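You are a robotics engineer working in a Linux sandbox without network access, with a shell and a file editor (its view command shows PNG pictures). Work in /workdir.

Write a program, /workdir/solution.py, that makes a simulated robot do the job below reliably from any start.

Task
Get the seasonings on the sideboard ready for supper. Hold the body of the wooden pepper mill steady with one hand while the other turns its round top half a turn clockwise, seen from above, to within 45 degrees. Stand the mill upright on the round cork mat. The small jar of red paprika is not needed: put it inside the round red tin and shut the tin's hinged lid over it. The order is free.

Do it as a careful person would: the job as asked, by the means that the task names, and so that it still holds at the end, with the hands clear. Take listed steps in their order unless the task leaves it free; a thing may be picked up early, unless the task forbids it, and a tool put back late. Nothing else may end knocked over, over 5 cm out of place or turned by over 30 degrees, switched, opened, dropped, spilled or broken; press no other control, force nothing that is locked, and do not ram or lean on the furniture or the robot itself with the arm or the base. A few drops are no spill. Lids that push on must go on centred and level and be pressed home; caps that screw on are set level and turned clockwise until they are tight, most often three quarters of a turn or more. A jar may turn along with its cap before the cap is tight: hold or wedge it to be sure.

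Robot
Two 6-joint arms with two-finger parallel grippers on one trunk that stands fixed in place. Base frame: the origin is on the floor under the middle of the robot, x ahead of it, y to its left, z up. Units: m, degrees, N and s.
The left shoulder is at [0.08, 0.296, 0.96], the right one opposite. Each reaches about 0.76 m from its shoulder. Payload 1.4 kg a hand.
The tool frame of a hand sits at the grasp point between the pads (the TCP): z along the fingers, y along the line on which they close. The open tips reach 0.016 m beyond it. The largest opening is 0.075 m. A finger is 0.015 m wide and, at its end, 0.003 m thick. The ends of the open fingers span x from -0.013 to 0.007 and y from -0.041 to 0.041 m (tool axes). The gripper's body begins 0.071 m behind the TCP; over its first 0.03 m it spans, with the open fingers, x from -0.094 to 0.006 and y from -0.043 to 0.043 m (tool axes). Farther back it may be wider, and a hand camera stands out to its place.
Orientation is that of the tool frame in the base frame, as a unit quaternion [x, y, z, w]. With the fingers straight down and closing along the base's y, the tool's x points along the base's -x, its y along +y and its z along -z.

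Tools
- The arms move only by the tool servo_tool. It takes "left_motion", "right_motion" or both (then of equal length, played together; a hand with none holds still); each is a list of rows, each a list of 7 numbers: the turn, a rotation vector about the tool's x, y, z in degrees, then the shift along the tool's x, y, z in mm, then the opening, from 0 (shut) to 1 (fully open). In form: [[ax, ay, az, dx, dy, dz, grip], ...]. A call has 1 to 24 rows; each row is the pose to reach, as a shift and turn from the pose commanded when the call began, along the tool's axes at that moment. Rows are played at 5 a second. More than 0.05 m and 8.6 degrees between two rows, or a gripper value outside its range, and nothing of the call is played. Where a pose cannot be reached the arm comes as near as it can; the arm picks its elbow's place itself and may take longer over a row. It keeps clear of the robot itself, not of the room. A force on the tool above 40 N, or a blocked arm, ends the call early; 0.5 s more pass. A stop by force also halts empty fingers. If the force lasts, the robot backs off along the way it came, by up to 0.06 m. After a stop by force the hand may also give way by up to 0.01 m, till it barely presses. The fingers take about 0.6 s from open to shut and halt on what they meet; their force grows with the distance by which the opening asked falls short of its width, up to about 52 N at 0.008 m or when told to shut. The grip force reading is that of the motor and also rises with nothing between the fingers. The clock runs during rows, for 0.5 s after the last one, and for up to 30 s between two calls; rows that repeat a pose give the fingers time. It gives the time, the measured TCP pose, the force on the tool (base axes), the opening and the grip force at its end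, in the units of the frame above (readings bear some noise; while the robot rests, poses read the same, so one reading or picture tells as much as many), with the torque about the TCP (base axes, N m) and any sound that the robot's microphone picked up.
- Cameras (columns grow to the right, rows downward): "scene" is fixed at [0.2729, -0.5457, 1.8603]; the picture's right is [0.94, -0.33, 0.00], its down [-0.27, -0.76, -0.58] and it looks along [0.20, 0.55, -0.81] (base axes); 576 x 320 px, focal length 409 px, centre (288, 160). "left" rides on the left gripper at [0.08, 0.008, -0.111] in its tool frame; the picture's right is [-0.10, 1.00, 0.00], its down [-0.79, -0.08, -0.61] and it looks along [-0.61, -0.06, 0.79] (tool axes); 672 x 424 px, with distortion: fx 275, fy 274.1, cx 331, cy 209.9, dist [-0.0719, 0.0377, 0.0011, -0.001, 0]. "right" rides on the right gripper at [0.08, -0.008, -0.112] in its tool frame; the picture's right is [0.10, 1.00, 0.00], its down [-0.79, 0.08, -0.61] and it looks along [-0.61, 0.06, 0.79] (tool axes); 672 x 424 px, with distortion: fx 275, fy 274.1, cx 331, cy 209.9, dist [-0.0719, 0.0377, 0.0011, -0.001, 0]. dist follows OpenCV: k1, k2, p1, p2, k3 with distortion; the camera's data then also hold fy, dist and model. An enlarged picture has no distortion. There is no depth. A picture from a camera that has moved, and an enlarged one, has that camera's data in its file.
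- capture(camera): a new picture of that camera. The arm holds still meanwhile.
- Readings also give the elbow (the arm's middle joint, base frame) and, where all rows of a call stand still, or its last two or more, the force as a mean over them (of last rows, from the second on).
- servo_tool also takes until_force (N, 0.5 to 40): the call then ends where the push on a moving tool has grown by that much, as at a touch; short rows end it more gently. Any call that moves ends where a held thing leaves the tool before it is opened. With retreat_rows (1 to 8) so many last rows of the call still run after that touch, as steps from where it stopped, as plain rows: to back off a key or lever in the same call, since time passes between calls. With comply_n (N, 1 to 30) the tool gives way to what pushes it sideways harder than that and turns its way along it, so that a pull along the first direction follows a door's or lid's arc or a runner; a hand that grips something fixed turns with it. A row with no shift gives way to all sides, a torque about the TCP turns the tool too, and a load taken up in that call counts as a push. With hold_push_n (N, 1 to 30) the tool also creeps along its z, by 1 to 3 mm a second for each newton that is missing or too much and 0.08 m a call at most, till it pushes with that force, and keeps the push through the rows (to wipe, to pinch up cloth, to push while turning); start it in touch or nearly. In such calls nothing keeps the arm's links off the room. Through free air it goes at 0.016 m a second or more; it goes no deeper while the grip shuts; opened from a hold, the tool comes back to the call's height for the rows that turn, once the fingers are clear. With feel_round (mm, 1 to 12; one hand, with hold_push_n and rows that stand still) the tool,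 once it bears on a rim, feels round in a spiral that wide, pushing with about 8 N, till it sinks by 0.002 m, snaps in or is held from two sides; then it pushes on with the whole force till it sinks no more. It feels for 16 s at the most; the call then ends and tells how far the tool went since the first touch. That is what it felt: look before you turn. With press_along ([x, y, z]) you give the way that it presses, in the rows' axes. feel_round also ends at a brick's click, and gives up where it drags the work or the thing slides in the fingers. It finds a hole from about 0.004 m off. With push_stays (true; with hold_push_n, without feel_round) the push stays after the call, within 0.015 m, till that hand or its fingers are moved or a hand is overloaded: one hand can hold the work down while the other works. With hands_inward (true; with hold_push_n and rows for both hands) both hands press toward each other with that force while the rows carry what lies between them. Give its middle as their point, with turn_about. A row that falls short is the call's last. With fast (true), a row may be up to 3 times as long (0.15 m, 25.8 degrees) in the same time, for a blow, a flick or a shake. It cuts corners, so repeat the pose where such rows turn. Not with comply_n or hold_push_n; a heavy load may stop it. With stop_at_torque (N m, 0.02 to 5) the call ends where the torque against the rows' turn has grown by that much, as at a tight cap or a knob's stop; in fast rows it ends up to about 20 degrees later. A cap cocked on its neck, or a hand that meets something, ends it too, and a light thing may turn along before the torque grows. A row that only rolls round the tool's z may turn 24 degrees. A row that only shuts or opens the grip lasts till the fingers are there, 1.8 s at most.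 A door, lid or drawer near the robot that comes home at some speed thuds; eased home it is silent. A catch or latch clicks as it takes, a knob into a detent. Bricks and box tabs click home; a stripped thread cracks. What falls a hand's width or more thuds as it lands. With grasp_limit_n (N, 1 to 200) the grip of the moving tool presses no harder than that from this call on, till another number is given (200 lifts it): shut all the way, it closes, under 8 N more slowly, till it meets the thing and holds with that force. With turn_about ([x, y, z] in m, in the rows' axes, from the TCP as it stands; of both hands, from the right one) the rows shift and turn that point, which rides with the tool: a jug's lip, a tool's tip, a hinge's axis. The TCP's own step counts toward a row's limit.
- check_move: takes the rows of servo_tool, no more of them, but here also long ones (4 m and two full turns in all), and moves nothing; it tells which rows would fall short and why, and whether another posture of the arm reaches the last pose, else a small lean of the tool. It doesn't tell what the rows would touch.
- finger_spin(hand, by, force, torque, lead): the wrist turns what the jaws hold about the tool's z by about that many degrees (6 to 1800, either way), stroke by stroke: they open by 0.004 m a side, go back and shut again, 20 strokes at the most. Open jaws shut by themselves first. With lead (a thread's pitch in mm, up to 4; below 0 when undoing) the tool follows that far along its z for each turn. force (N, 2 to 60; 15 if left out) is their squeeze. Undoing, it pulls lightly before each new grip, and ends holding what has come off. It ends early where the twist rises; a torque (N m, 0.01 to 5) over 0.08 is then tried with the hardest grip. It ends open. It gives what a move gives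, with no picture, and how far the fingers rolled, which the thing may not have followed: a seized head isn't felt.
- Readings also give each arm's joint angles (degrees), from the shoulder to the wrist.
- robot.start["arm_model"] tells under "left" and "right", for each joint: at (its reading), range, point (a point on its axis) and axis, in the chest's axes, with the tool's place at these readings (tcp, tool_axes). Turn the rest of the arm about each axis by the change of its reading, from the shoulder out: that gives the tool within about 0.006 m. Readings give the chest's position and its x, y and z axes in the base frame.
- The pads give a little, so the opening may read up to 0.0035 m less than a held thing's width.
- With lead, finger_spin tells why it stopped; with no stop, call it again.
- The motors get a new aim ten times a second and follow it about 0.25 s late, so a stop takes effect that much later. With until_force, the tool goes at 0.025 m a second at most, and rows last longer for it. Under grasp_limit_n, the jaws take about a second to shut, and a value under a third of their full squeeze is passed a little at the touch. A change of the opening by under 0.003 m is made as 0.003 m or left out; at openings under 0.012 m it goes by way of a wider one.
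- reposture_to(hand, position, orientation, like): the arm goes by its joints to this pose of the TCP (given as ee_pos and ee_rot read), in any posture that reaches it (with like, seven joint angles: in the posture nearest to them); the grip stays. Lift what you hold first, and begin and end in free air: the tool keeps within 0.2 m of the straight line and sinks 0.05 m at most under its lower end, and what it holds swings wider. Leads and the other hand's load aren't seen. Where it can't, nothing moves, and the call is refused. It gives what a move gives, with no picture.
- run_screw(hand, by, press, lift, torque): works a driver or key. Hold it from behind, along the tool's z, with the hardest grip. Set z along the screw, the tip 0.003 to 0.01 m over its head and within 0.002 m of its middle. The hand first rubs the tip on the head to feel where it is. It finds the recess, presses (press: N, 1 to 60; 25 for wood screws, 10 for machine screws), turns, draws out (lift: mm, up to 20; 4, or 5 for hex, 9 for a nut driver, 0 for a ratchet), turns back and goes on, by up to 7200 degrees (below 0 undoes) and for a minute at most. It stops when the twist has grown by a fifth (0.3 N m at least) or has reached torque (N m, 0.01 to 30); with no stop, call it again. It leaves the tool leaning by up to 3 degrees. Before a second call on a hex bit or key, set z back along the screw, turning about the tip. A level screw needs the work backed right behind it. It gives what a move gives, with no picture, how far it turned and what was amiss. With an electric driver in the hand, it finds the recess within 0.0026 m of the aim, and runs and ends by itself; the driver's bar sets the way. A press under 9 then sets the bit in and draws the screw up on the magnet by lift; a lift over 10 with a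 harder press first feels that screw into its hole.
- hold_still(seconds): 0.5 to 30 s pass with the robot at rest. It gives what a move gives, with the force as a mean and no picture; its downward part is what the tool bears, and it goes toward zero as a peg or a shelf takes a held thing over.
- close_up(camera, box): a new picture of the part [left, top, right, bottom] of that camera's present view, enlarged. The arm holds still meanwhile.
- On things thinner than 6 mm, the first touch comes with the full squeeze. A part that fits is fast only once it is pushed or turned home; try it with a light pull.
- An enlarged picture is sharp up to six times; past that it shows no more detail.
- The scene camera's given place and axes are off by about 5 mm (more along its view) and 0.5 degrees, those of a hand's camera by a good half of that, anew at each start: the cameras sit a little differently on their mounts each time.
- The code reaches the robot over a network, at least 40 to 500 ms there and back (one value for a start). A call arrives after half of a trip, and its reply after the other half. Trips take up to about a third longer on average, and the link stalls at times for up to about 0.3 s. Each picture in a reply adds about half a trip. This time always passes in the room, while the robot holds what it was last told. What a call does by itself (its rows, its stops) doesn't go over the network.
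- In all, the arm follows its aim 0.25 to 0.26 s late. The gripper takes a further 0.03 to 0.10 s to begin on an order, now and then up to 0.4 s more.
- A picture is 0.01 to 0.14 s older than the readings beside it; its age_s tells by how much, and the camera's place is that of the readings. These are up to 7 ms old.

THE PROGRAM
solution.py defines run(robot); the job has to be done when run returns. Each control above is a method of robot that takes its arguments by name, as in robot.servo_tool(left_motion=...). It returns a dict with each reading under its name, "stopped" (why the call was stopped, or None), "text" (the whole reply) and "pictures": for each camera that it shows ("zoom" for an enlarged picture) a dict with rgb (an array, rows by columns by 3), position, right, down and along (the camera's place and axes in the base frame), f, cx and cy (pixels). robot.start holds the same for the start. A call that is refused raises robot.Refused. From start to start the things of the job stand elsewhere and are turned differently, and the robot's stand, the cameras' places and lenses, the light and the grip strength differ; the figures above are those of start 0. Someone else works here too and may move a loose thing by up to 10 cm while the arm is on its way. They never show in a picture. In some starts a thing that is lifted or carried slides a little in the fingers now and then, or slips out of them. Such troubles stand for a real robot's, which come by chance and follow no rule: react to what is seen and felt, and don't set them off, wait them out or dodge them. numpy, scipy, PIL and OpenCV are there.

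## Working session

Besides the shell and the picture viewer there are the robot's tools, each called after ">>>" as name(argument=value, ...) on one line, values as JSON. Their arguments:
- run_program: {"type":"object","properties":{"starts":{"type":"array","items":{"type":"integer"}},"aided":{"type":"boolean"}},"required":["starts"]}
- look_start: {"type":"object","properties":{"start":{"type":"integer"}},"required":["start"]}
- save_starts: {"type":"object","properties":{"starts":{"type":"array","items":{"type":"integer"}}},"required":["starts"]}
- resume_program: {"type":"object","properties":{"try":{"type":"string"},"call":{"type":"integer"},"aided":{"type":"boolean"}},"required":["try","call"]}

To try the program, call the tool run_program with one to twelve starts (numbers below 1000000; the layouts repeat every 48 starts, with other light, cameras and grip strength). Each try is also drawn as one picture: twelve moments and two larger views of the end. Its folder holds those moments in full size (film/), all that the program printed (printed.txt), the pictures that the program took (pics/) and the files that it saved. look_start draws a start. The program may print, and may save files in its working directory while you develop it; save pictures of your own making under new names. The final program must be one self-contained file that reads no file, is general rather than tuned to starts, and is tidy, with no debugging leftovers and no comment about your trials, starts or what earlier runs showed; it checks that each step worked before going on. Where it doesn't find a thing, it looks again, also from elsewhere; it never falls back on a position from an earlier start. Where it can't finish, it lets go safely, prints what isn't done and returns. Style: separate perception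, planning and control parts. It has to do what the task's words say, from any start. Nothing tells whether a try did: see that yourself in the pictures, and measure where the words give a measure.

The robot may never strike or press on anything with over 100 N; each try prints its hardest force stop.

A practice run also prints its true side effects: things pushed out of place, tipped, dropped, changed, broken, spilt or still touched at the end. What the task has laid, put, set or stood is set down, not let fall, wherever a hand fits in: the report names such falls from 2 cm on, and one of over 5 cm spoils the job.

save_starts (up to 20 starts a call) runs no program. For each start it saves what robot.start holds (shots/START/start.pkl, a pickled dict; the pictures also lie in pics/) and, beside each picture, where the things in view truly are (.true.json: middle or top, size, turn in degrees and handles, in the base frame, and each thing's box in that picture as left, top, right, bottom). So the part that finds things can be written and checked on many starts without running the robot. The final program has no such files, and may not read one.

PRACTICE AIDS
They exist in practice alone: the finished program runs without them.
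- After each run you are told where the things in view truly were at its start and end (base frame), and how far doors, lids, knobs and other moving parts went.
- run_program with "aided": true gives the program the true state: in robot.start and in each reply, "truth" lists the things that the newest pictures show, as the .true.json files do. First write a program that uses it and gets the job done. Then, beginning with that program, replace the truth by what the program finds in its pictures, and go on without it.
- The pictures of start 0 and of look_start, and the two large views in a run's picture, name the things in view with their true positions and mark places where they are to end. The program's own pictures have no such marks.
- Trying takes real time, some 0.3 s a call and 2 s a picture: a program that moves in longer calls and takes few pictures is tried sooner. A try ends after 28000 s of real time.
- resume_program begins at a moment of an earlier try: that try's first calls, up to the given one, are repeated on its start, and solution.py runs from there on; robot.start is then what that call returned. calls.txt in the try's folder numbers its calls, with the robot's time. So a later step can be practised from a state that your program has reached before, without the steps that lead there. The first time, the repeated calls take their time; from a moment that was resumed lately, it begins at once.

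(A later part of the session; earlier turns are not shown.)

```bash
cd /workdir; ls; cp -r src src_ctx6; wc -l src/*.py; cat dev/build.sh; cat src/00_head.py src/05_things.py
```

```text
dev
pics
runs
shots
solution.py
src
src_ctx3
src_ctx4
src_ctx5
start0
   104 src/00_head.py
   173 src/05_things.py
   636 src/10_perception.py
   515 src/20_planning.py
   107 src/30_control.py
   447 src/40_task.py
  1982 total
#!/bin/bash
cd /workdir; cat src/*.py > dev/sol.py
if [ "$1" = final ]; then cp dev/sol.py solution.py; else cat dev/sol.py dev/hooks.py > solution.py; fi
python -c "import solution"
"""Seasonings for supper: paprika into the tin, lid shut, mill top turned, mill onto the mat.

The file has five parts: the things of the job, perception, planning, control and the job itself.
Lengths are in metres and angles in radians; poses are 4 x 4 matrices in the base frame.
"""
import copy
from collections import Counter
from dataclasses import dataclass, replace

import cv2
import numpy as np
from scipy.spatial.distance import cdist
from scipy.spatial.transform import Rotation

DEG = np.pi / 180
UP = np.array([0.0, 0.0, 1.0])


def pose(position, rotation=np.eye(3)):
    """Pose matrices from positions and rotation matrices, broadcast against each other."""
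    position, rotation = np.asarray(position, float), np.asarray(rotation, float)
    out = np.zeros(np.broadcast_shapes(position.shape[:-1], rotation.shape[:-2]) + (4, 4))
    out[..., :3, :3], out[..., :3, 3], out[..., 3, 3] = rotation, position, 1.0
    return out


def inverse(frame):
    back = np.swapaxes(frame[..., :3, :3], -1, -2)
    return pose(-np.einsum("...ij,...j->...i", back, frame[..., :3, 3]), back)


def apply(frame, points):
    """Points (n x 3) carried by one pose or by a stack of poses."""
    return np.asarray(points) @ np.swapaxes(frame[..., :3, :3], -1, -2) + frame[..., None, :3, 3]


def spin(axis, angle):
    """Rotation matrices about the x (0), y (1) or z (2) axis."""
    angle = np.asarray(angle, float)
    out = np.zeros(angle.shape + (3, 3))
    i, j = (axis + 1) % 3, (axis + 2) % 3
    out[..., axis, axis] = 1.0
    out[..., i, i] = out[..., j, j] = np.cos(angle)
    out[..., j, i], out[..., i, j] = np.sin(angle), -np.sin(angle)
    return out


def turn(vector):
    return Rotation.from_rotvec(vector).as_matrix()


def turn_vector(rotation):
    return Rotation.from_matrix(rotation).as_rotvec()


def nudge(steps):
    """Poses from rows of six: a shift and a rotation vector."""
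    return pose(steps[..., :3], turn(steps[..., 3:].reshape(-1, 3)).reshape(steps.shape[:-1] + (3, 3)))


def twist(frame):
    return np.concatenate([frame[..., :3, 3], turn_vector(frame[..., :3, :3])], -1)


def heading(azimuth):
    """Level unit vectors at these azimuths."""
    return np.stack([np.cos(azimuth), np.sin(azimuth), np.zeros_like(azimuth)], -1)


def bearing(vector):
    return np.arctan2(vector[1], vector[0])


def shifted(frame, shift):
    return pose(frame[..., :3, 3] + shift, frame[..., :3, :3])


def unit(vectors):
    return vectors / np.maximum(np.linalg.norm(vectors, axis=-1, keepdims=True), 1e-12)


def search(judge, low, high, first=600, rounds=14, brood=120, seeds=(), enough=-np.inf):
    """Evolutionary search in a box. judge maps rows of parameters to (scores, margins).

    The search begins anew a few times while the best margin is not far below zero, but not enough.
    """
    rng, found = np.random.default_rng(0), []
    low, high = np.asarray(low, float), np.asarray(high, float)
    for _ in range(4):
        trials = np.vstack([*(() if found else seeds), rng.uniform(low, high, (first, len(low)))])
        scores, rooms = np.hstack([judge(part) for part in np.array_split(trials, len(trials) // brood + 1)])
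        for step in range(rounds):
            best = np.argsort(-scores)[:brood // (4 + step) + 2]
            spread = (high - low) * 0.2 * 0.82 ** step * (rng.random((brood, len(low))) < 0.6)
            young = np.clip(trials[rng.choice(best, brood)] + spread * rng.normal(size=spread.shape), low, high)
            trials, (scores, rooms) = np.vstack([trials[best], young]), (
                np.r_[old[best], new] for old, new in zip((scores, rooms), judge(young)))
        found.append((scores.max(), trials[scores.argmax()], rooms[scores.argmax()]))
        _, choice, margin = max(found, key=lambda each: each[0])
        if not -0.012 < margin < enough:
            break
    return choice, margin


# ======================================================================================
# The things of the job and the robot's build
# ======================================================================================

TOP, APRON = 0.93, 0.07  # height of the sideboard's top, and its thickness

THINGS = ("tin", "mat", "mill", "jar")
# Outlines of the round things as (radius, height), from the middle of the foot to the middle of the top.
OUTLINES = {name: np.array(points) / 1000 for name, points in {
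    "mill": [(0, 0), (25.5, 0), (28.5, 4), (28.8, 12), (28, 18), (23.4, 29), (19.7, 40), (19.9, 46), (21.5, 54),
             (25, 66), (19.8, 67), (25.5, 80), (22.2, 92.5), (18.5, 96.5), (11, 99.5), (5.2, 100.5), (5, 106),
             (0, 106)],
    "jar": [(0, 0), (18.8, 0), (20.6, 3), (20.6, 57), (18.5, 60), (19.8, 60.5), (19.8, 74), (18, 75), (0, 75)],
    "mat": [(0, 0), (89, 0), (90, 2), (90, 12), (88, 14), (0, 14)],
    "tin": [(0, 0), (67, 0), (70, 3), (70, 100), (0, 100)],
    "lid": [(0, 0), (70.8, 0), (70.8, 7), (40, 10.5), (0, 12)],
}.items()}
RADIUS = {name: outline[:, 0].max() for name, outline in OUTLINES.items()}
HEIGHT = {name: outline[:, 1].max() for name, outline in OUTLINES.items()}
GRIP_HEIGHTS = {"mill": (0.042, 0.085), "jar": (0.060, 0.068)}  # where they are best grasped, and at the highest
GRIP_WIDTH = {"mill": 0.051, "jar": 0.041}
JAR_CAP = 0.060  # height at which the jar's wooden cap begins
MILL_NECK = 0.072  # a height between the body's shoulder and the widest part of the mill's top
TIN_WALL, TIN_FLOOR = 0.003, 0.009
HINGE = np.array([0.073, 0.0, 0.101])  # in the tin's frame, whose x points at the hinge
KNOB = np.array([-0.031, 0.0, 0.023])  # in the lid's frame
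LID_OPEN = 105 * DEG


def lid_frame(tin, angle):
    """Pose of the middle of the lid's underside at these opening angles."""
    return tin @ pose(HINGE, spin(1, angle)) @ pose([-HINGE[0], 0.0, 0.0])


def middle(name, frame):
    return frame[..., :3, 3] + HEIGHT[name] / 2 * frame[..., :3, 2]


def lies(frame):
    return abs(frame[2, 2]) < 0.7


def lying_pose(name, spot, azimuth):
    """Poses of a thing that lies on its side, with its middle over a spot and its top towards an azimuth."""
    return pose(spot + RADIUS[name] * UP - HEIGHT[name] / 2 * heading(azimuth), spin(2, azimuth) @ spin(1, np.pi / 2))


@dataclass
class Edge:
    """The front edge of the sideboard's top."""

    front: float  # its distance from the robot's middle
    facing: float  # azimuth from it towards the back

    def depth(self, points):
        return (points * heading(self.facing)).sum(-1) - self.front

    def points(self, along, depth=0.0):
        """Points of the top's plane, so far to the left and so far behind the edge."""
        along, ahead = (np.asarray(each)[..., None] for each in (along, self.front + depth))
        return ahead * heading(self.facing) + along * heading(self.facing + np.pi / 2) + TOP * UP


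WIDEST = 0.075  # opening of the jaws
LEVEL_TOOL = np.array([[0.0, 0.0, 1.0], [0.0, 1.0, 0.0], [-1.0, 0.0, 0.0]])  # fingers ahead, camera below


def tool_pose(stance):
    """Tool poses from stances: x, y, z, then the fingers' azimuth, their dip and the roll about them."""
    stance = np.asarray(stance, float)
    return pose(stance[..., :3],
                spin(2, stance[..., 3]) @ spin(1, stance[..., 4]) @ spin(0, stance[..., 5]) @ LEVEL_TOOL)


def stance_of(frame):
    axes = frame[..., :3, :3] @ LEVEL_TOOL.T
    dip = np.arcsin(np.clip(-axes[..., 2, 0], -1, 1))
    upright = dip > 80 * DEG  # azimuth and roll are one and the same here, so the roll is taken as none
    azimuth = np.where(upright, np.arctan2(-axes[..., 0, 1], axes[..., 1, 1]),
                       np.arctan2(axes[..., 1, 0], axes[..., 0, 0]))
    rest = spin(2, -azimuth) @ axes
    angles = [azimuth, np.arctan2(-rest[..., 2, 0], rest[..., 0, 0]), np.arctan2(-rest[..., 1, 2], rest[..., 1, 1])]
    return np.concatenate([frame[..., :3, 3], np.stack(angles, -1)], -1)


def seat(grip):
    """A round thing's pose in the hand once the jaws have shut, which centres it and squares it to them."""
    axis = grip[..., :3, 2]
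    return pose(grip[..., :3, 3] * [1, 0, 1], turn(np.cross(axis, axis * [1, 0, 1])) @ grip[..., :3, :3])


def _finger_balls():
    """Balls (x, y, z, radius) that fill the triangular finger on the +y side of shut jaws."""
    balls = []
    for z, back in [(13, -5), (6, -13), (-2, -21), (-11, -29), (-21, -38), (-32, -47), (-43, -58), (-54, -74),
                    (-64, -92)]:
        radius, front = min(1.8 + 0.125 * (16 - z), 11), 7.5 - z / 30
        count = int(np.clip(np.ceil((front - back) / (3 * radius)), 2, 4))
        balls += [(x, radius, z, radius) for x in np.linspace(front - radius, back + radius, count)]
    return np.array(balls) / 1000


class Arm:
    """Kinematics and bulk of one arm. Joints: yaw, shoulder, elbow, wrist dip, wrist yaw, roll."""

    SHOULDER, UPPER, FORE, WRIST, TOOL = 0.02, 0.264, np.array([0.245, 0, 0.06]), 0.074, np.array([0.1663, 0, -0.044])
    LOW = np.array([-140, -88, 14, -88, -88, -118]) * DEG
    HIGH = np.array([140, 118, 175, 88, 88, 118]) * DEG
    FINGER = _finger_balls()
    # Convex groups of balls: the link that carries them (6 is the tool), then x, y, z and radius in mm.
    BULK = [(link, np.array(balls) / 1000) for link, balls in [
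        (6, [(x, y, -84, 17) for x in (-9, -44, -79) for y in (-28, 0, 28)]),
        (6, [(-44, 0, z, 31) for z in (-110, -135, -160, -180)]),
        (6, [(x, 0, -122, 8) for x in (0, 15, 30, 45, 60)] + [(82, 0, -119, 18)]),
        (3, [(74, 0, 62, 38), (40, 0, 45, 30), (0, 0, 0, 42)]),
        (2, [(x, 0, 60, 32) for x in (50, 95, 140, 185, 225)]),
        (1, [(0, 0, z, 42) for z in (66, 132, 198, 264)])]]
    CAMERA = np.array([0.08, 0.0, -0.111])  # in the tool's frame
    CAMERA_GROUP = 4  # the place of the camera's stalk among the groups, after the two fingers

    def __init__(self, name, start):
        self.name, self.side = name, 1 if name == "left" else -1
        points = np.array(start["arm_model"][name]["point"]) + start["chest position"]
        self.base = np.array([points[0, 0], points[0, 1], points[1, 2]])
        self.offsets = np.zeros(6)  # true minus read joint angles, as far as they are known

    def read_joints(self, reply):
        yaw, shoulder, _, elbow, dip, swing, roll = np.array(reply[self.name + "_joint angles"]) * DEG
        return np.array([-self.side * yaw, shoulder, elbow, dip, self.side * (swing - np.pi / 2), -self.side * roll])

    def links(self, joints):
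        """Poses of the six links and of the tool."""
        joints = np.moveaxis(np.asarray(joints), -1, 0)
        frames = [pose(self.base, spin(2, joints[0]))]
        for shift, axis, angle in [([self.SHOULDER, 0, 0], 1, joints[1]), (self.UPPER * UP, 1, joints[2] - np.pi / 2),
                                   (self.FORE, 1, joints[3]), ([self.WRIST, 0, 0], 2, joints[4]),
                                   (np.zeros(3), 0, joints[5])]:
            frames.append(frames[-1] @ pose(shift, spin(axis, angle)))
        return frames + [frames[-1] @ pose(self.TOOL, LEVEL_TOOL)]

    def tool(self, joints):
        return self.links(joints)[-1]

    def solve(self, tool):
        """Joint angles for tool poses, and the slack: about how far the tool is from the limits of its reach."""
        axes = tool[..., :3, :3] @ LEVEL_TOOL.T
        wrist = tool[..., :3, 3] - axes @ self.TOOL - self.base
        yaw = np.arctan2(wrist[..., 1], wrist[..., 0])
        axes = spin(2, -yaw) @ axes
        dip = np.arctan2(-axes[..., 2, 0], axes[..., 0, 0])
        out = np.hypot(wrist[..., 0], wrist[..., 1]) - self.SHOULDER - self.WRIST * np.cos(dip)
        up = wrist[..., 2] + self.WRIST * np.sin(dip)
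        span, fore, kink = np.hypot(out, up), np.linalg.norm(self.FORE), np.arctan2(self.FORE[2], self.FORE[0])
        bend = np.arccos(np.clip((span ** 2 - self.UPPER ** 2 - fore ** 2) / (2 * self.UPPER * fore), -1, 1))
        shoulder = np.arctan2(out, up) - np.arctan2(fore * np.sin(bend), self.UPPER + fore * np.cos(bend))
        joints = np.stack([yaw, shoulder, bend + kink, dip - shoulder - bend - kink + np.pi / 2,
                           np.arcsin(np.clip(axes[..., 1, 0], -1, 1)), np.arctan2(-axes[..., 1, 2], axes[..., 1, 1])], -1)
        room = np.minimum(joints - self.offsets - self.LOW, self.HIGH - joints + self.offsets).min(-1)
        return joints, np.minimum(self.UPPER + fore - span, 0.15 * room + np.where(bend > 0.1, 0, 1))

    def groups(self, joints, opening):
        """The arm's bulk as convex groups of balls (centres, radii); the two fingers come first."""
        links = self.links(joints)
        aside = links[6][..., None, :3, 1] * np.asarray(opening)[..., None, None] / 2
        fingers = [(apply(links[6], self.FINGER[:, :3] * [1, side, 1]) + side * aside, self.FINGER[:, 3])
                   for side in (1, -1)]
        return fingers + [(apply(links[link], balls[:, :3]), balls[:, 3]) for link, balls in self.BULK]

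    def balls(self, joints, opening):
        centres, radii = zip(*self.groups(joints, opening))
        return np.concatenate(centres, -2), np.concatenate(radii)
```

```bash
cd /workdir; cat src/40_task.py
```

```text
# ======================================================================================
# The job
# ======================================================================================

LOOKOUT, PARKING = 0.13, 0.33  # how far aside of the middle a hand looks over the sideboard, and waits
WIDTHS = {"mill": (0.034, 0.060), "head": (0.036, 0.056), "jar": (0.032, 0.047)}  # of jaws shut on these
SHOULDER_WIDTH = 0.0498  # jaws that stay wider than this have caught the mill's body along with its top


class NoRoom(Trouble):
    """No plan for a step has the margin that is asked."""


@dataclass
class Leeway:
    """What an attempt at a step puts up with."""

    first: float  # the margin that it asks before it begins
    later: float  # the margin that it asks once it is under way
    fall: float = 0.0  # how far the jar may fall in the tin


LEEWAYS = [Leeway(GOOD, TIGHT), Leeway(TIGHT, TIGHT), Leeway(TIGHT, 0.0, 0.012), Leeway(0.0, -0.001, 0.012),
           Leeway(0.0, -0.002, 0.035), Leeway(-0.003, -0.004, 0.035), Leeway(-0.007, -0.008, 0.035)]
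MISHAPS = 7  # after so many, lack of room apart, a step is given up


class Job:
    def __init__(self, robot):
        arms = {side: Arm(side, robot.start) for side in ("left", "right")}
        self.belief = Belief(arms, robot.start)
        self.sight = Sight(robot, self.belief)
        self.hands = {side: Hand(robot, arm, self.belief) for side, arm in arms.items()}
        self.mishaps = (Trouble, robot.Refused)
        self.failures = Counter()  # step: how often it has failed
        self.cramped = Counter()  # step: how often that was for lack of room
        self.leeway = LEEWAYS[0]
        self.jar_left_in_tin = False
        self.stowed = False  # whether that has been checked
        self.turned = 0.0  # how far the mill's top has been turned

    # ---- Getting about and looking ---------------------------------------------------

    def other(self, hand):
        return self.hands["left" if hand.side == "right" else "right"]

    def world(self):
        return World(self.sight.edge, self.belief.frames(), self.belief.lid_angle)

    def clear_way(self, hand, stance):
        """A path on which a hand, with what it holds, gets to a stance."""
        centres, radii = zip(*self.belief.bulk(self.other(hand).side))
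        world = replace(self.world(), other_arm=(np.concatenate(centres), np.concatenate(radii)))
        load = self.belief.load(hand.side)
        world = world.reaching(hand.stance[:3]).reaching(stance[:3]).without(*(load or ())[:1])
        plan = plan_path(world, hand.arm, hand.stance, stance, hand.width, load)
        if plan.margin < min(self.leeway.later, 0):
            raise NoRoom(f"the {hand.side} hand has no clear way")
        return plan.chains["path"]

    def travel(self, hand, stance):
        path = self.clear_way(hand, stance)
        hand.trim = np.zeros(6)
        hand.follow(path[1:], BRISK)

    def stand_by(self, hand, aside=PARKING, target=None):
        """Takes an empty hand in front of the sideboard, from where its camera sees the things."""
        edge, side = self.sight.edge, hand.arm.side
        target = edge.points(side * max(aside - 0.23, 0), 0.1) if target is None else target
        stance = plan_lookout(self.world(), hand.arm, side * aside, target)
        if np.linalg.norm((stance - hand.stance) * STANCE_SCALE) > 0.025:
            self.travel(hand, stance)

    def unknown(self):
        return [name for name in THINGS if name not in self.belief.anchors]

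    def survey(self):
        """Finds the things and the sideboard's edge, and learns how far each hand is off."""
        self.sight.interpret(self.sight.scene, THINGS)
        self.sight.weigh_edge()
        for hand in self.hands.values():
            hand.follow(hand.stance - [0.06, 0, 0, 0, 0, 0], STEADY)
        for hand in self.hands.values():
            for aside in (LOOKOUT, PARKING):
                self.stand_by(hand, aside)
                self.sight.look(hand.side, *self.unknown())
                self.sight.weigh_edge()

    def views(self, name, first=None):
        """Looks for a thing from more and more places, and yields what each picture shows."""
        hands = sorted(self.hands.values(), key=lambda hand: hand is not first)
        for hand in hands:
            yield self.sight.look(hand.side, name)
        if name in self.belief.frames():
            yield self.sight.look_closely(self.belief.place(name), name)
        yield self.sight.look("scene", name)
        for hand in hands[::-1]:
            if hand.way_out is None and self.belief.load(hand.side) is None:
                for aside in (LOOKOUT, -0.02, 0.45, PARKING):
                    try:
                        self.stand_by(hand, aside, self.belief.place(name) if name in self.belief.frames() else None)
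                    except Trouble:
                        continue
                    yield self.sight.look(hand.side, name)
                yield self.sight.look("scene", name)

    def finds(self, name, first=None):
        return any(name in seen for seen in self.views(name, first))

    def locate(self, name, first=None):
        if not self.finds(name, first):
            raise Trouble(f"the {name} is not to be seen")
        return self.belief.place(name)

    def close_in(self, hand, name, chain, opening):
        """Brings the open jaws round a thing along a chain of stances, which is corrected by sight on the way."""
        planned = self.belief.frames()[name]

        def corrected():
            self.locate(name, hand)
            frame = self.belief.frames()[name]
            shift = middle(name, frame) - middle(name, planned)
            if np.linalg.norm(shift) > 0.012 or abs(frame[:3, 2] @ planned[:3, 2]) < np.cos(8 * DEG):
                raise Trouble(f"the {name} is not where it was")
            return chain + np.r_[shift, 0, 0, 0]

        if abs(hand.opening - opening) > 0.002:
            hand.grip(opening)
        self.travel(hand, chain[0])
        hand.way_out = opening, chain[:1]
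        near = corrected()
        hand.follow(near[0] + (near[1] - near[0]) * 0.4)
        near = corrected()
        hand.follow(near[1])
        hand.settle(near[1])
        return near

    def clasp(self, hand, part):
        hand.grip(0.0)
        self.check_width(hand, part)

    @staticmethod
    def holds(hand, part):
        return WIDTHS[part][0] < hand.width < WIDTHS[part][1]

    def check_width(self, hand, part):
        if not self.holds(hand, part):
            raise Trouble(f"the {hand.side} hand does not hold the {part}")

    # ---- Carrying --------------------------------------------------------------------

    def carry_plan(self, world, name, goal):
        """The better hand's plan for carrying a thing to the goal."""
        plans, ends = [], np.array([world.things[name][:3, 3], goal.point(world)])
        for arm in sorted(self.belief.arms.values(), key=lambda arm: np.linalg.norm(ends - arm.base, axis=1).max()):
            if not plans or plans[0].margin < 1.5 * GOOD and np.linalg.norm(ends - arm.base, axis=1).max() < 0.78:
                plans.append(plan_carry(world, arm, name, goal))
        return max(plans, key=lambda plan: plan.margin)

    def route(self, name, goal):
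        """The first leg's goal and plan: to the goal itself, or to a spot from where it is easier to reach."""
        world = self.world()
        best = goal, self.carry_plan(world, name, goal)
        margin = best[1].margin
        for spot in free_spots(world, name, goal.point(world)) if margin < GOOD else []:
            halt, there = Goal(spot, lying=goal.lying), lying_pose(name, spot, 0.0) if goal.lying else pose(spot)
            second = self.carry_plan(world.with_thing(name, there), name, goal)
            if second.margin > margin + 0.003:
                first = self.carry_plan(world, name, halt)
                if first.margin > margin + 0.003:
                    best, margin = (halt, first), min(first.margin, second.margin)
            if margin > 1.3 * GOOD:
                break
        if margin < self.leeway.first:
            raise NoRoom(f"there is too little room to carry the {name}")
        self.leeway = replace(self.leeway, first=self.leeway.later)
        return best

    def carry(self, name, goal):
        """Takes a thing to the goal, and returns the hand that has put it there."""
        for _ in range(3):
            goal = replace(goal, lying=lies(self.belief.frames()[name]))
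            leg, plan = self.route(name, goal)
            hand = self.hands[plan.arm.name]
            self.stand_by(self.other(hand))
            self.close_in(hand, name, plan.chains["pick"], plan.chains["opening"])
            self.clasp(hand, name)
            self.belief.set_held(name, hand.side)
            hand.lying, hand.way_out = goal.lying, None
            hand.lift()
            self.put(hand, leg, plan)
            if leg is goal:
                return hand
            self.locate(name, hand)
        raise NoRoom(f"there is no way for the {name}")

    def check_load(self, hand):
        """Feels and looks whether a load is still held, and how. Tells which things were seen."""
        name = self.belief.load(hand.side)[0]
        self.check_width(hand, name)
        return self.sight.look(hand.side, name)

    def convey(self, hand, stance):
        """Takes a load towards a stance, leg by leg, for as long as it keeps its seat and the things their places."""
        world, (name, grip) = self.world(), self.belief.load(hand.side)
        *first_legs, last_leg = legs(world, name, grip, self.clear_way(hand, stance))
        hand.trim = hand.sag
        for leg in first_legs:
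            hand.follow(leg, STEADY)
            self.check_load(hand)
            slide = np.linalg.norm((self.belief.load(hand.side)[1] - grip)[:3, 3])
            if slide > 0.006 or world.without(name).differs(self.world()):
                return
        hand.follow(last_leg, STEADY)

    def put(self, hand, goal, plan=None):
        """Stands what a hand holds at the goal, and leaves it."""
        name = self.belief.load(hand.side)[0]
        for attempt in range(9):
            seen = self.check_load(hand)
            if goal.thing and goal.thing not in seen:
                self.locate(goal.thing, self.other(hand))
            plan = plan_put(self.world(), hand.arm, *self.belief.load(hand.side), goal, plan)
            if plan.margin < self.leeway.later:
                raise NoRoom(f"there is no room to put the {name} down")
            chain = plan.chains["put"]
            if np.linalg.norm((chain[0] - hand.stance) * STANCE_SCALE) < 0.02 + 0.002 * attempt:
                break
            self.convey(hand, chain[0])
        else:
            raise Trouble(f"the {name} does not get to its place")
        hand.way_out = (TIN_OPENING, chain[-2::-1]) if goal.in_tin else (WIDEST, approach(chain[-1], goal.lying)[:1])
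        hand.lower(chain, to_floor=not goal.fall)
        self.check_width(hand, name)
        self.set_free(name)
        hand.back_out()

    def set_free(self, name):
        """Takes a thing that is no longer held to rest right below where it was."""
        frame = self.belief.frames()[name]
        spot = middle(name, frame)
        spot[2] = self.world().support(spot)
        frame = lying_pose(name, spot, bearing(frame[:3, 2])) if lies(frame) else pose(spot)
        self.belief.set_resting(name, frame, spreads([5, 5, 0.3], [0, 0, 5]))
        if name == "jar" and np.linalg.norm((spot - self.belief.place("tin"))[:2]) < RADIUS["tin"]:
            del self.belief.anchors[name]
            self.jar_left_in_tin = True

    def let_go(self, hand):
        """Empties a hand after a mishap, and takes it out of the way."""
        load = self.belief.load(hand.side)
        if load and self.holds(hand, load[0]):
            if hand.way_out is not None:
                hand.follow(hand.way_out[1][-1:] if load[0] == "mill" else hand.way_out[1])
                hand.way_out = None
            here = self.belief.place(load[0])
            self.put(hand, Goal(free_spots(self.world(), load[0], here, near=True)[0], 0.01, lying=hand.lying))
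        elif load:
            self.set_free(load[0])
            hand.way_out = hand.way_out or (WIDEST, approach(hand.stance, hand.lying)[:1])
        hand.back_out()
        self.stand_by(hand)

    # ---- The four steps --------------------------------------------------------------

    def tin_views(self, hand):
        """Looks into the tin from more and more places, and yields what each picture shows."""
        yield self.sight.look(hand.side, "tin")
        yield self.sight.look_closely(self.belief.place("tin"), "tin")
        for each in (hand, self.other(hand)):
            plan = plan_peek(self.world(), each.arm)
            if plan.margin > 0:
                self.stand_by(self.other(each))
                self.travel(each, plan.chains["peek"][0])
                yield self.sight.look(each.side, "tin")

    def jar_is_in_tin(self, hand):
        """Its cap shows in there; or it has been let go there, and shows nowhere else."""
        return any({"tin", "lid"} & seen and self.sight.matcher.wood_in_tin(self.belief) > 0.0001
                   for seen in self.tin_views(hand)) or self.jar_left_in_tin and not self.finds("jar")

    def stow_jar(self):
        hand = self.hands["right"]
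        self.locate("tin", hand)
        if not self.jar_left_in_tin and self.finds("jar"):
            hand = self.carry("jar", Goal("tin", 0.03, 0.05, self.leeway.fall))
        self.stowed = self.jar_left_in_tin = self.jar_is_in_tin(hand)
        if not self.stowed:
            raise Trouble("the jar is not to be seen in the tin")
        self.belief.anchors.pop("jar", None)

    def shut_lid(self):
        self.locate("lid", self.hands["right"])
        plans = []
        for arm in sorted(self.belief.arms.values(), key=lambda arm: np.linalg.norm(self.belief.place("lid") - arm.base)):
            if not plans or plans[0].margin < GOOD:
                plans.append(plan_lid(self.world(), arm))
        plan = max(plans, key=lambda each: each.margin)
        if plan.margin < self.leeway.first:
            raise NoRoom("there is too little room to shut the lid")
        hand, chains, planned = self.hands[plan.arm.name], plan.chains, self.belief.place("lid")
        self.stand_by(self.other(hand))
        hand.grip(chains["openings"][0])
        self.travel(hand, chains["enter"][0])
        shift = np.r_[self.locate("lid", hand) - planned, 0, 0, 0]
        if np.linalg.norm(shift) > 0.012:
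            raise Trouble("the lid is not where it was")
        hand.way_out = hand.opening, chains["enter"][:1] + shift
        hand.follow(chains["enter"] + shift)
        hand.settle(chains["enter"][1] + shift, 0.004)
        hand.way_out = None
        hand.follow(chains["swing"][1:] + shift, openings=chains["openings"][1:])
        hand.follow(chains["leave"][1:] + shift)
        self.belief.set_lid(0.0, 3 * DEG)
        self.belief.loosen("tin", spreads([6, 6, 0], [0, 0, 5]))
        self.stand_by(hand)
        self.belief.set_lid(LID_OPEN, 2 * DEG)  # it counts as open until a picture shows it otherwise
        self.locate("lid", self.other(hand))
        if not self.lid_is_shut():
            raise Trouble("the lid is not shut")

    def turning_plan(self, in_place):
        world, arms = self.world(), list(self.belief.arms.values())
        plans = [plan_turning(world, holder, turner, in_place) for holder, turner in (arms, arms[::-1])]
        return max(plans, key=lambda plan: plan.margin - 0.02 * np.linalg.norm(plan.chains["foot"] - self.belief.place("mill")))

    def turn_top(self):
        self.locate("mill")
        plan = self.turning_plan(in_place=True)
        if plan.margin < GOOD:
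            plan = self.turning_plan(in_place=False)
            if plan.margin >= self.leeway.first:
                self.locate("mill", self.carry("mill", Goal(plan.chains["foot"])))
                plan = self.turning_plan(in_place=True)
        if plan.margin < self.leeway.first:
            raise NoRoom("there is too little room for both hands at the mill")
        holder = self.hands[plan.arm.name]
        turner = self.other(holder)
        self.stand_by(turner)
        self.close_in(holder, "mill", turning_chains(self.belief.place("mill"), plan.chains["angles"])["hold"], WIDEST)
        self.clasp(holder, "mill")
        self.belief.loosen("mill", spreads([3, 3, 0], 0))
        reach = turning_chains(self.belief.place("mill"), plan.chains["angles"])["reach"]
        begin = self.close_in(turner, "mill", reach, HEAD_OPENING)[1]
        while not self.top_is_turned():
            self.stroke(holder, turner, begin)
        turner.back_out()
        self.stand_by(turner)
        holder.back_out()

    def stroke(self, holder, turner, begin):
        """Turns the mill's top on by one stroke, and takes the open jaws back for the next."""
        self.clasp(turner, "head")
        for _ in range(2):
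            if turner.width > SHOULDER_WIDTH:
                turner.grip(HEAD_OPENING)
                begin[2] = turner.stance[2] + 0.005
                turner.settle(begin)
                self.clasp(turner, "head")
        before = [self.belief.tool(hand.side)[:3, :3] for hand in (holder, turner)]
        try:
            turner.follow(swung(begin, -min(STROKE, np.pi - self.turned)))
        finally:
            turns = [turn_vector(self.belief.tool(hand.side)[:3, :3] @ axes.T)[2] for hand, axes in zip((holder, turner), before)]
            self.turned += turns[0] - turns[1]
        self.check_width(turner, "head")
        self.check_width(holder, "mill")
        if turns[0] - turns[1] < 3 * DEG:
            raise Trouble("the mill's top does not turn")
        turner.grip(HEAD_OPENING)
        turner.follow(begin)
        turner.settle(begin, 0.003)

    def stand_mill(self):
        self.locate("mat")
        self.locate("mill")
        self.locate("mill", self.carry("mill", Goal("mat", 0.02)))
        if not self.mill_is_on_mat():
            raise Trouble("the mill is not on the mat")

    # ---- The order of the steps ------------------------------------------------------

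    def lid_is_shut(self):
        return self.belief.lid_angle < 5 * DEG

    def top_is_turned(self):
        return self.turned > np.pi - 10 * DEG

    def mill_is_on_mat(self):
        return not {"mill", "mat"} & set(self.unknown()) and not self.belief.holder("mill") and np.linalg.norm(
            (self.belief.place("mill") - self.belief.place("mat"))[:2]) < 0.045

    def given_up(self, step):
        return self.failures[step] - self.cramped[step] >= MISHAPS or self.cramped[step] >= len(LEEWAYS)

    def open_steps(self):
        """What is not done yet, and whether it may come next."""
        steps = {self.stow_jar: (self.stowed, True), self.shut_lid: (self.lid_is_shut(), self.stowed),
                 self.turn_top: (self.top_is_turned(), True),
                 self.stand_mill: (self.mill_is_on_mat(), self.top_is_turned() or self.given_up(self.turn_top))}
        return {step: ready for step, (done, ready) in steps.items() if not done}

    def next_step(self):
        """A step that lacks room, or has failed twice, waits for the others, which may clear its way."""
        steps = [step for step, ready in self.open_steps().items() if ready and not self.given_up(step)]
        return min(steps, key=lambda step: (self.failures[step] + self.cramped[step]) // 2, default=None)

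    def attempt(self, step):
        self.leeway = LEEWAYS[self.cramped[step]]
        try:
            step()
        except self.mishaps as mishap:
            print(f"{step.__name__}: {mishap}")
            self.sight.may_lie.add("jar")
            self.failures[step] += 1
            self.cramped[step] += isinstance(mishap, NoRoom)
            self.clear_hands()

    def clear_hands(self):
        for hand in sorted(self.hands.values(), key=lambda hand: (hand.way_out is None, -hand.stance[2])):
            for _ in range(3):
                try:
                    self.let_go(hand)
                    break
                except self.mishaps as mishap:
                    print(f"clearing the {hand.side} hand: {mishap}")

    def review(self):
        """Takes the hands clear and looks everything over."""
        self.clear_hands()
        for side in self.hands:
            self.sight.look(side)


def run(robot):
    job = Job(robot)
    job.attempt(job.survey)
    for _ in range(3):
        while step := job.next_step():
            job.attempt(step)
        job.review()
        if not job.next_step():
            break
    undone = [step.__name__.replace("_", " ") for step in job.open_steps()]
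    print("Not done: " + ", ".join(undone) if undone else "Done.")
```

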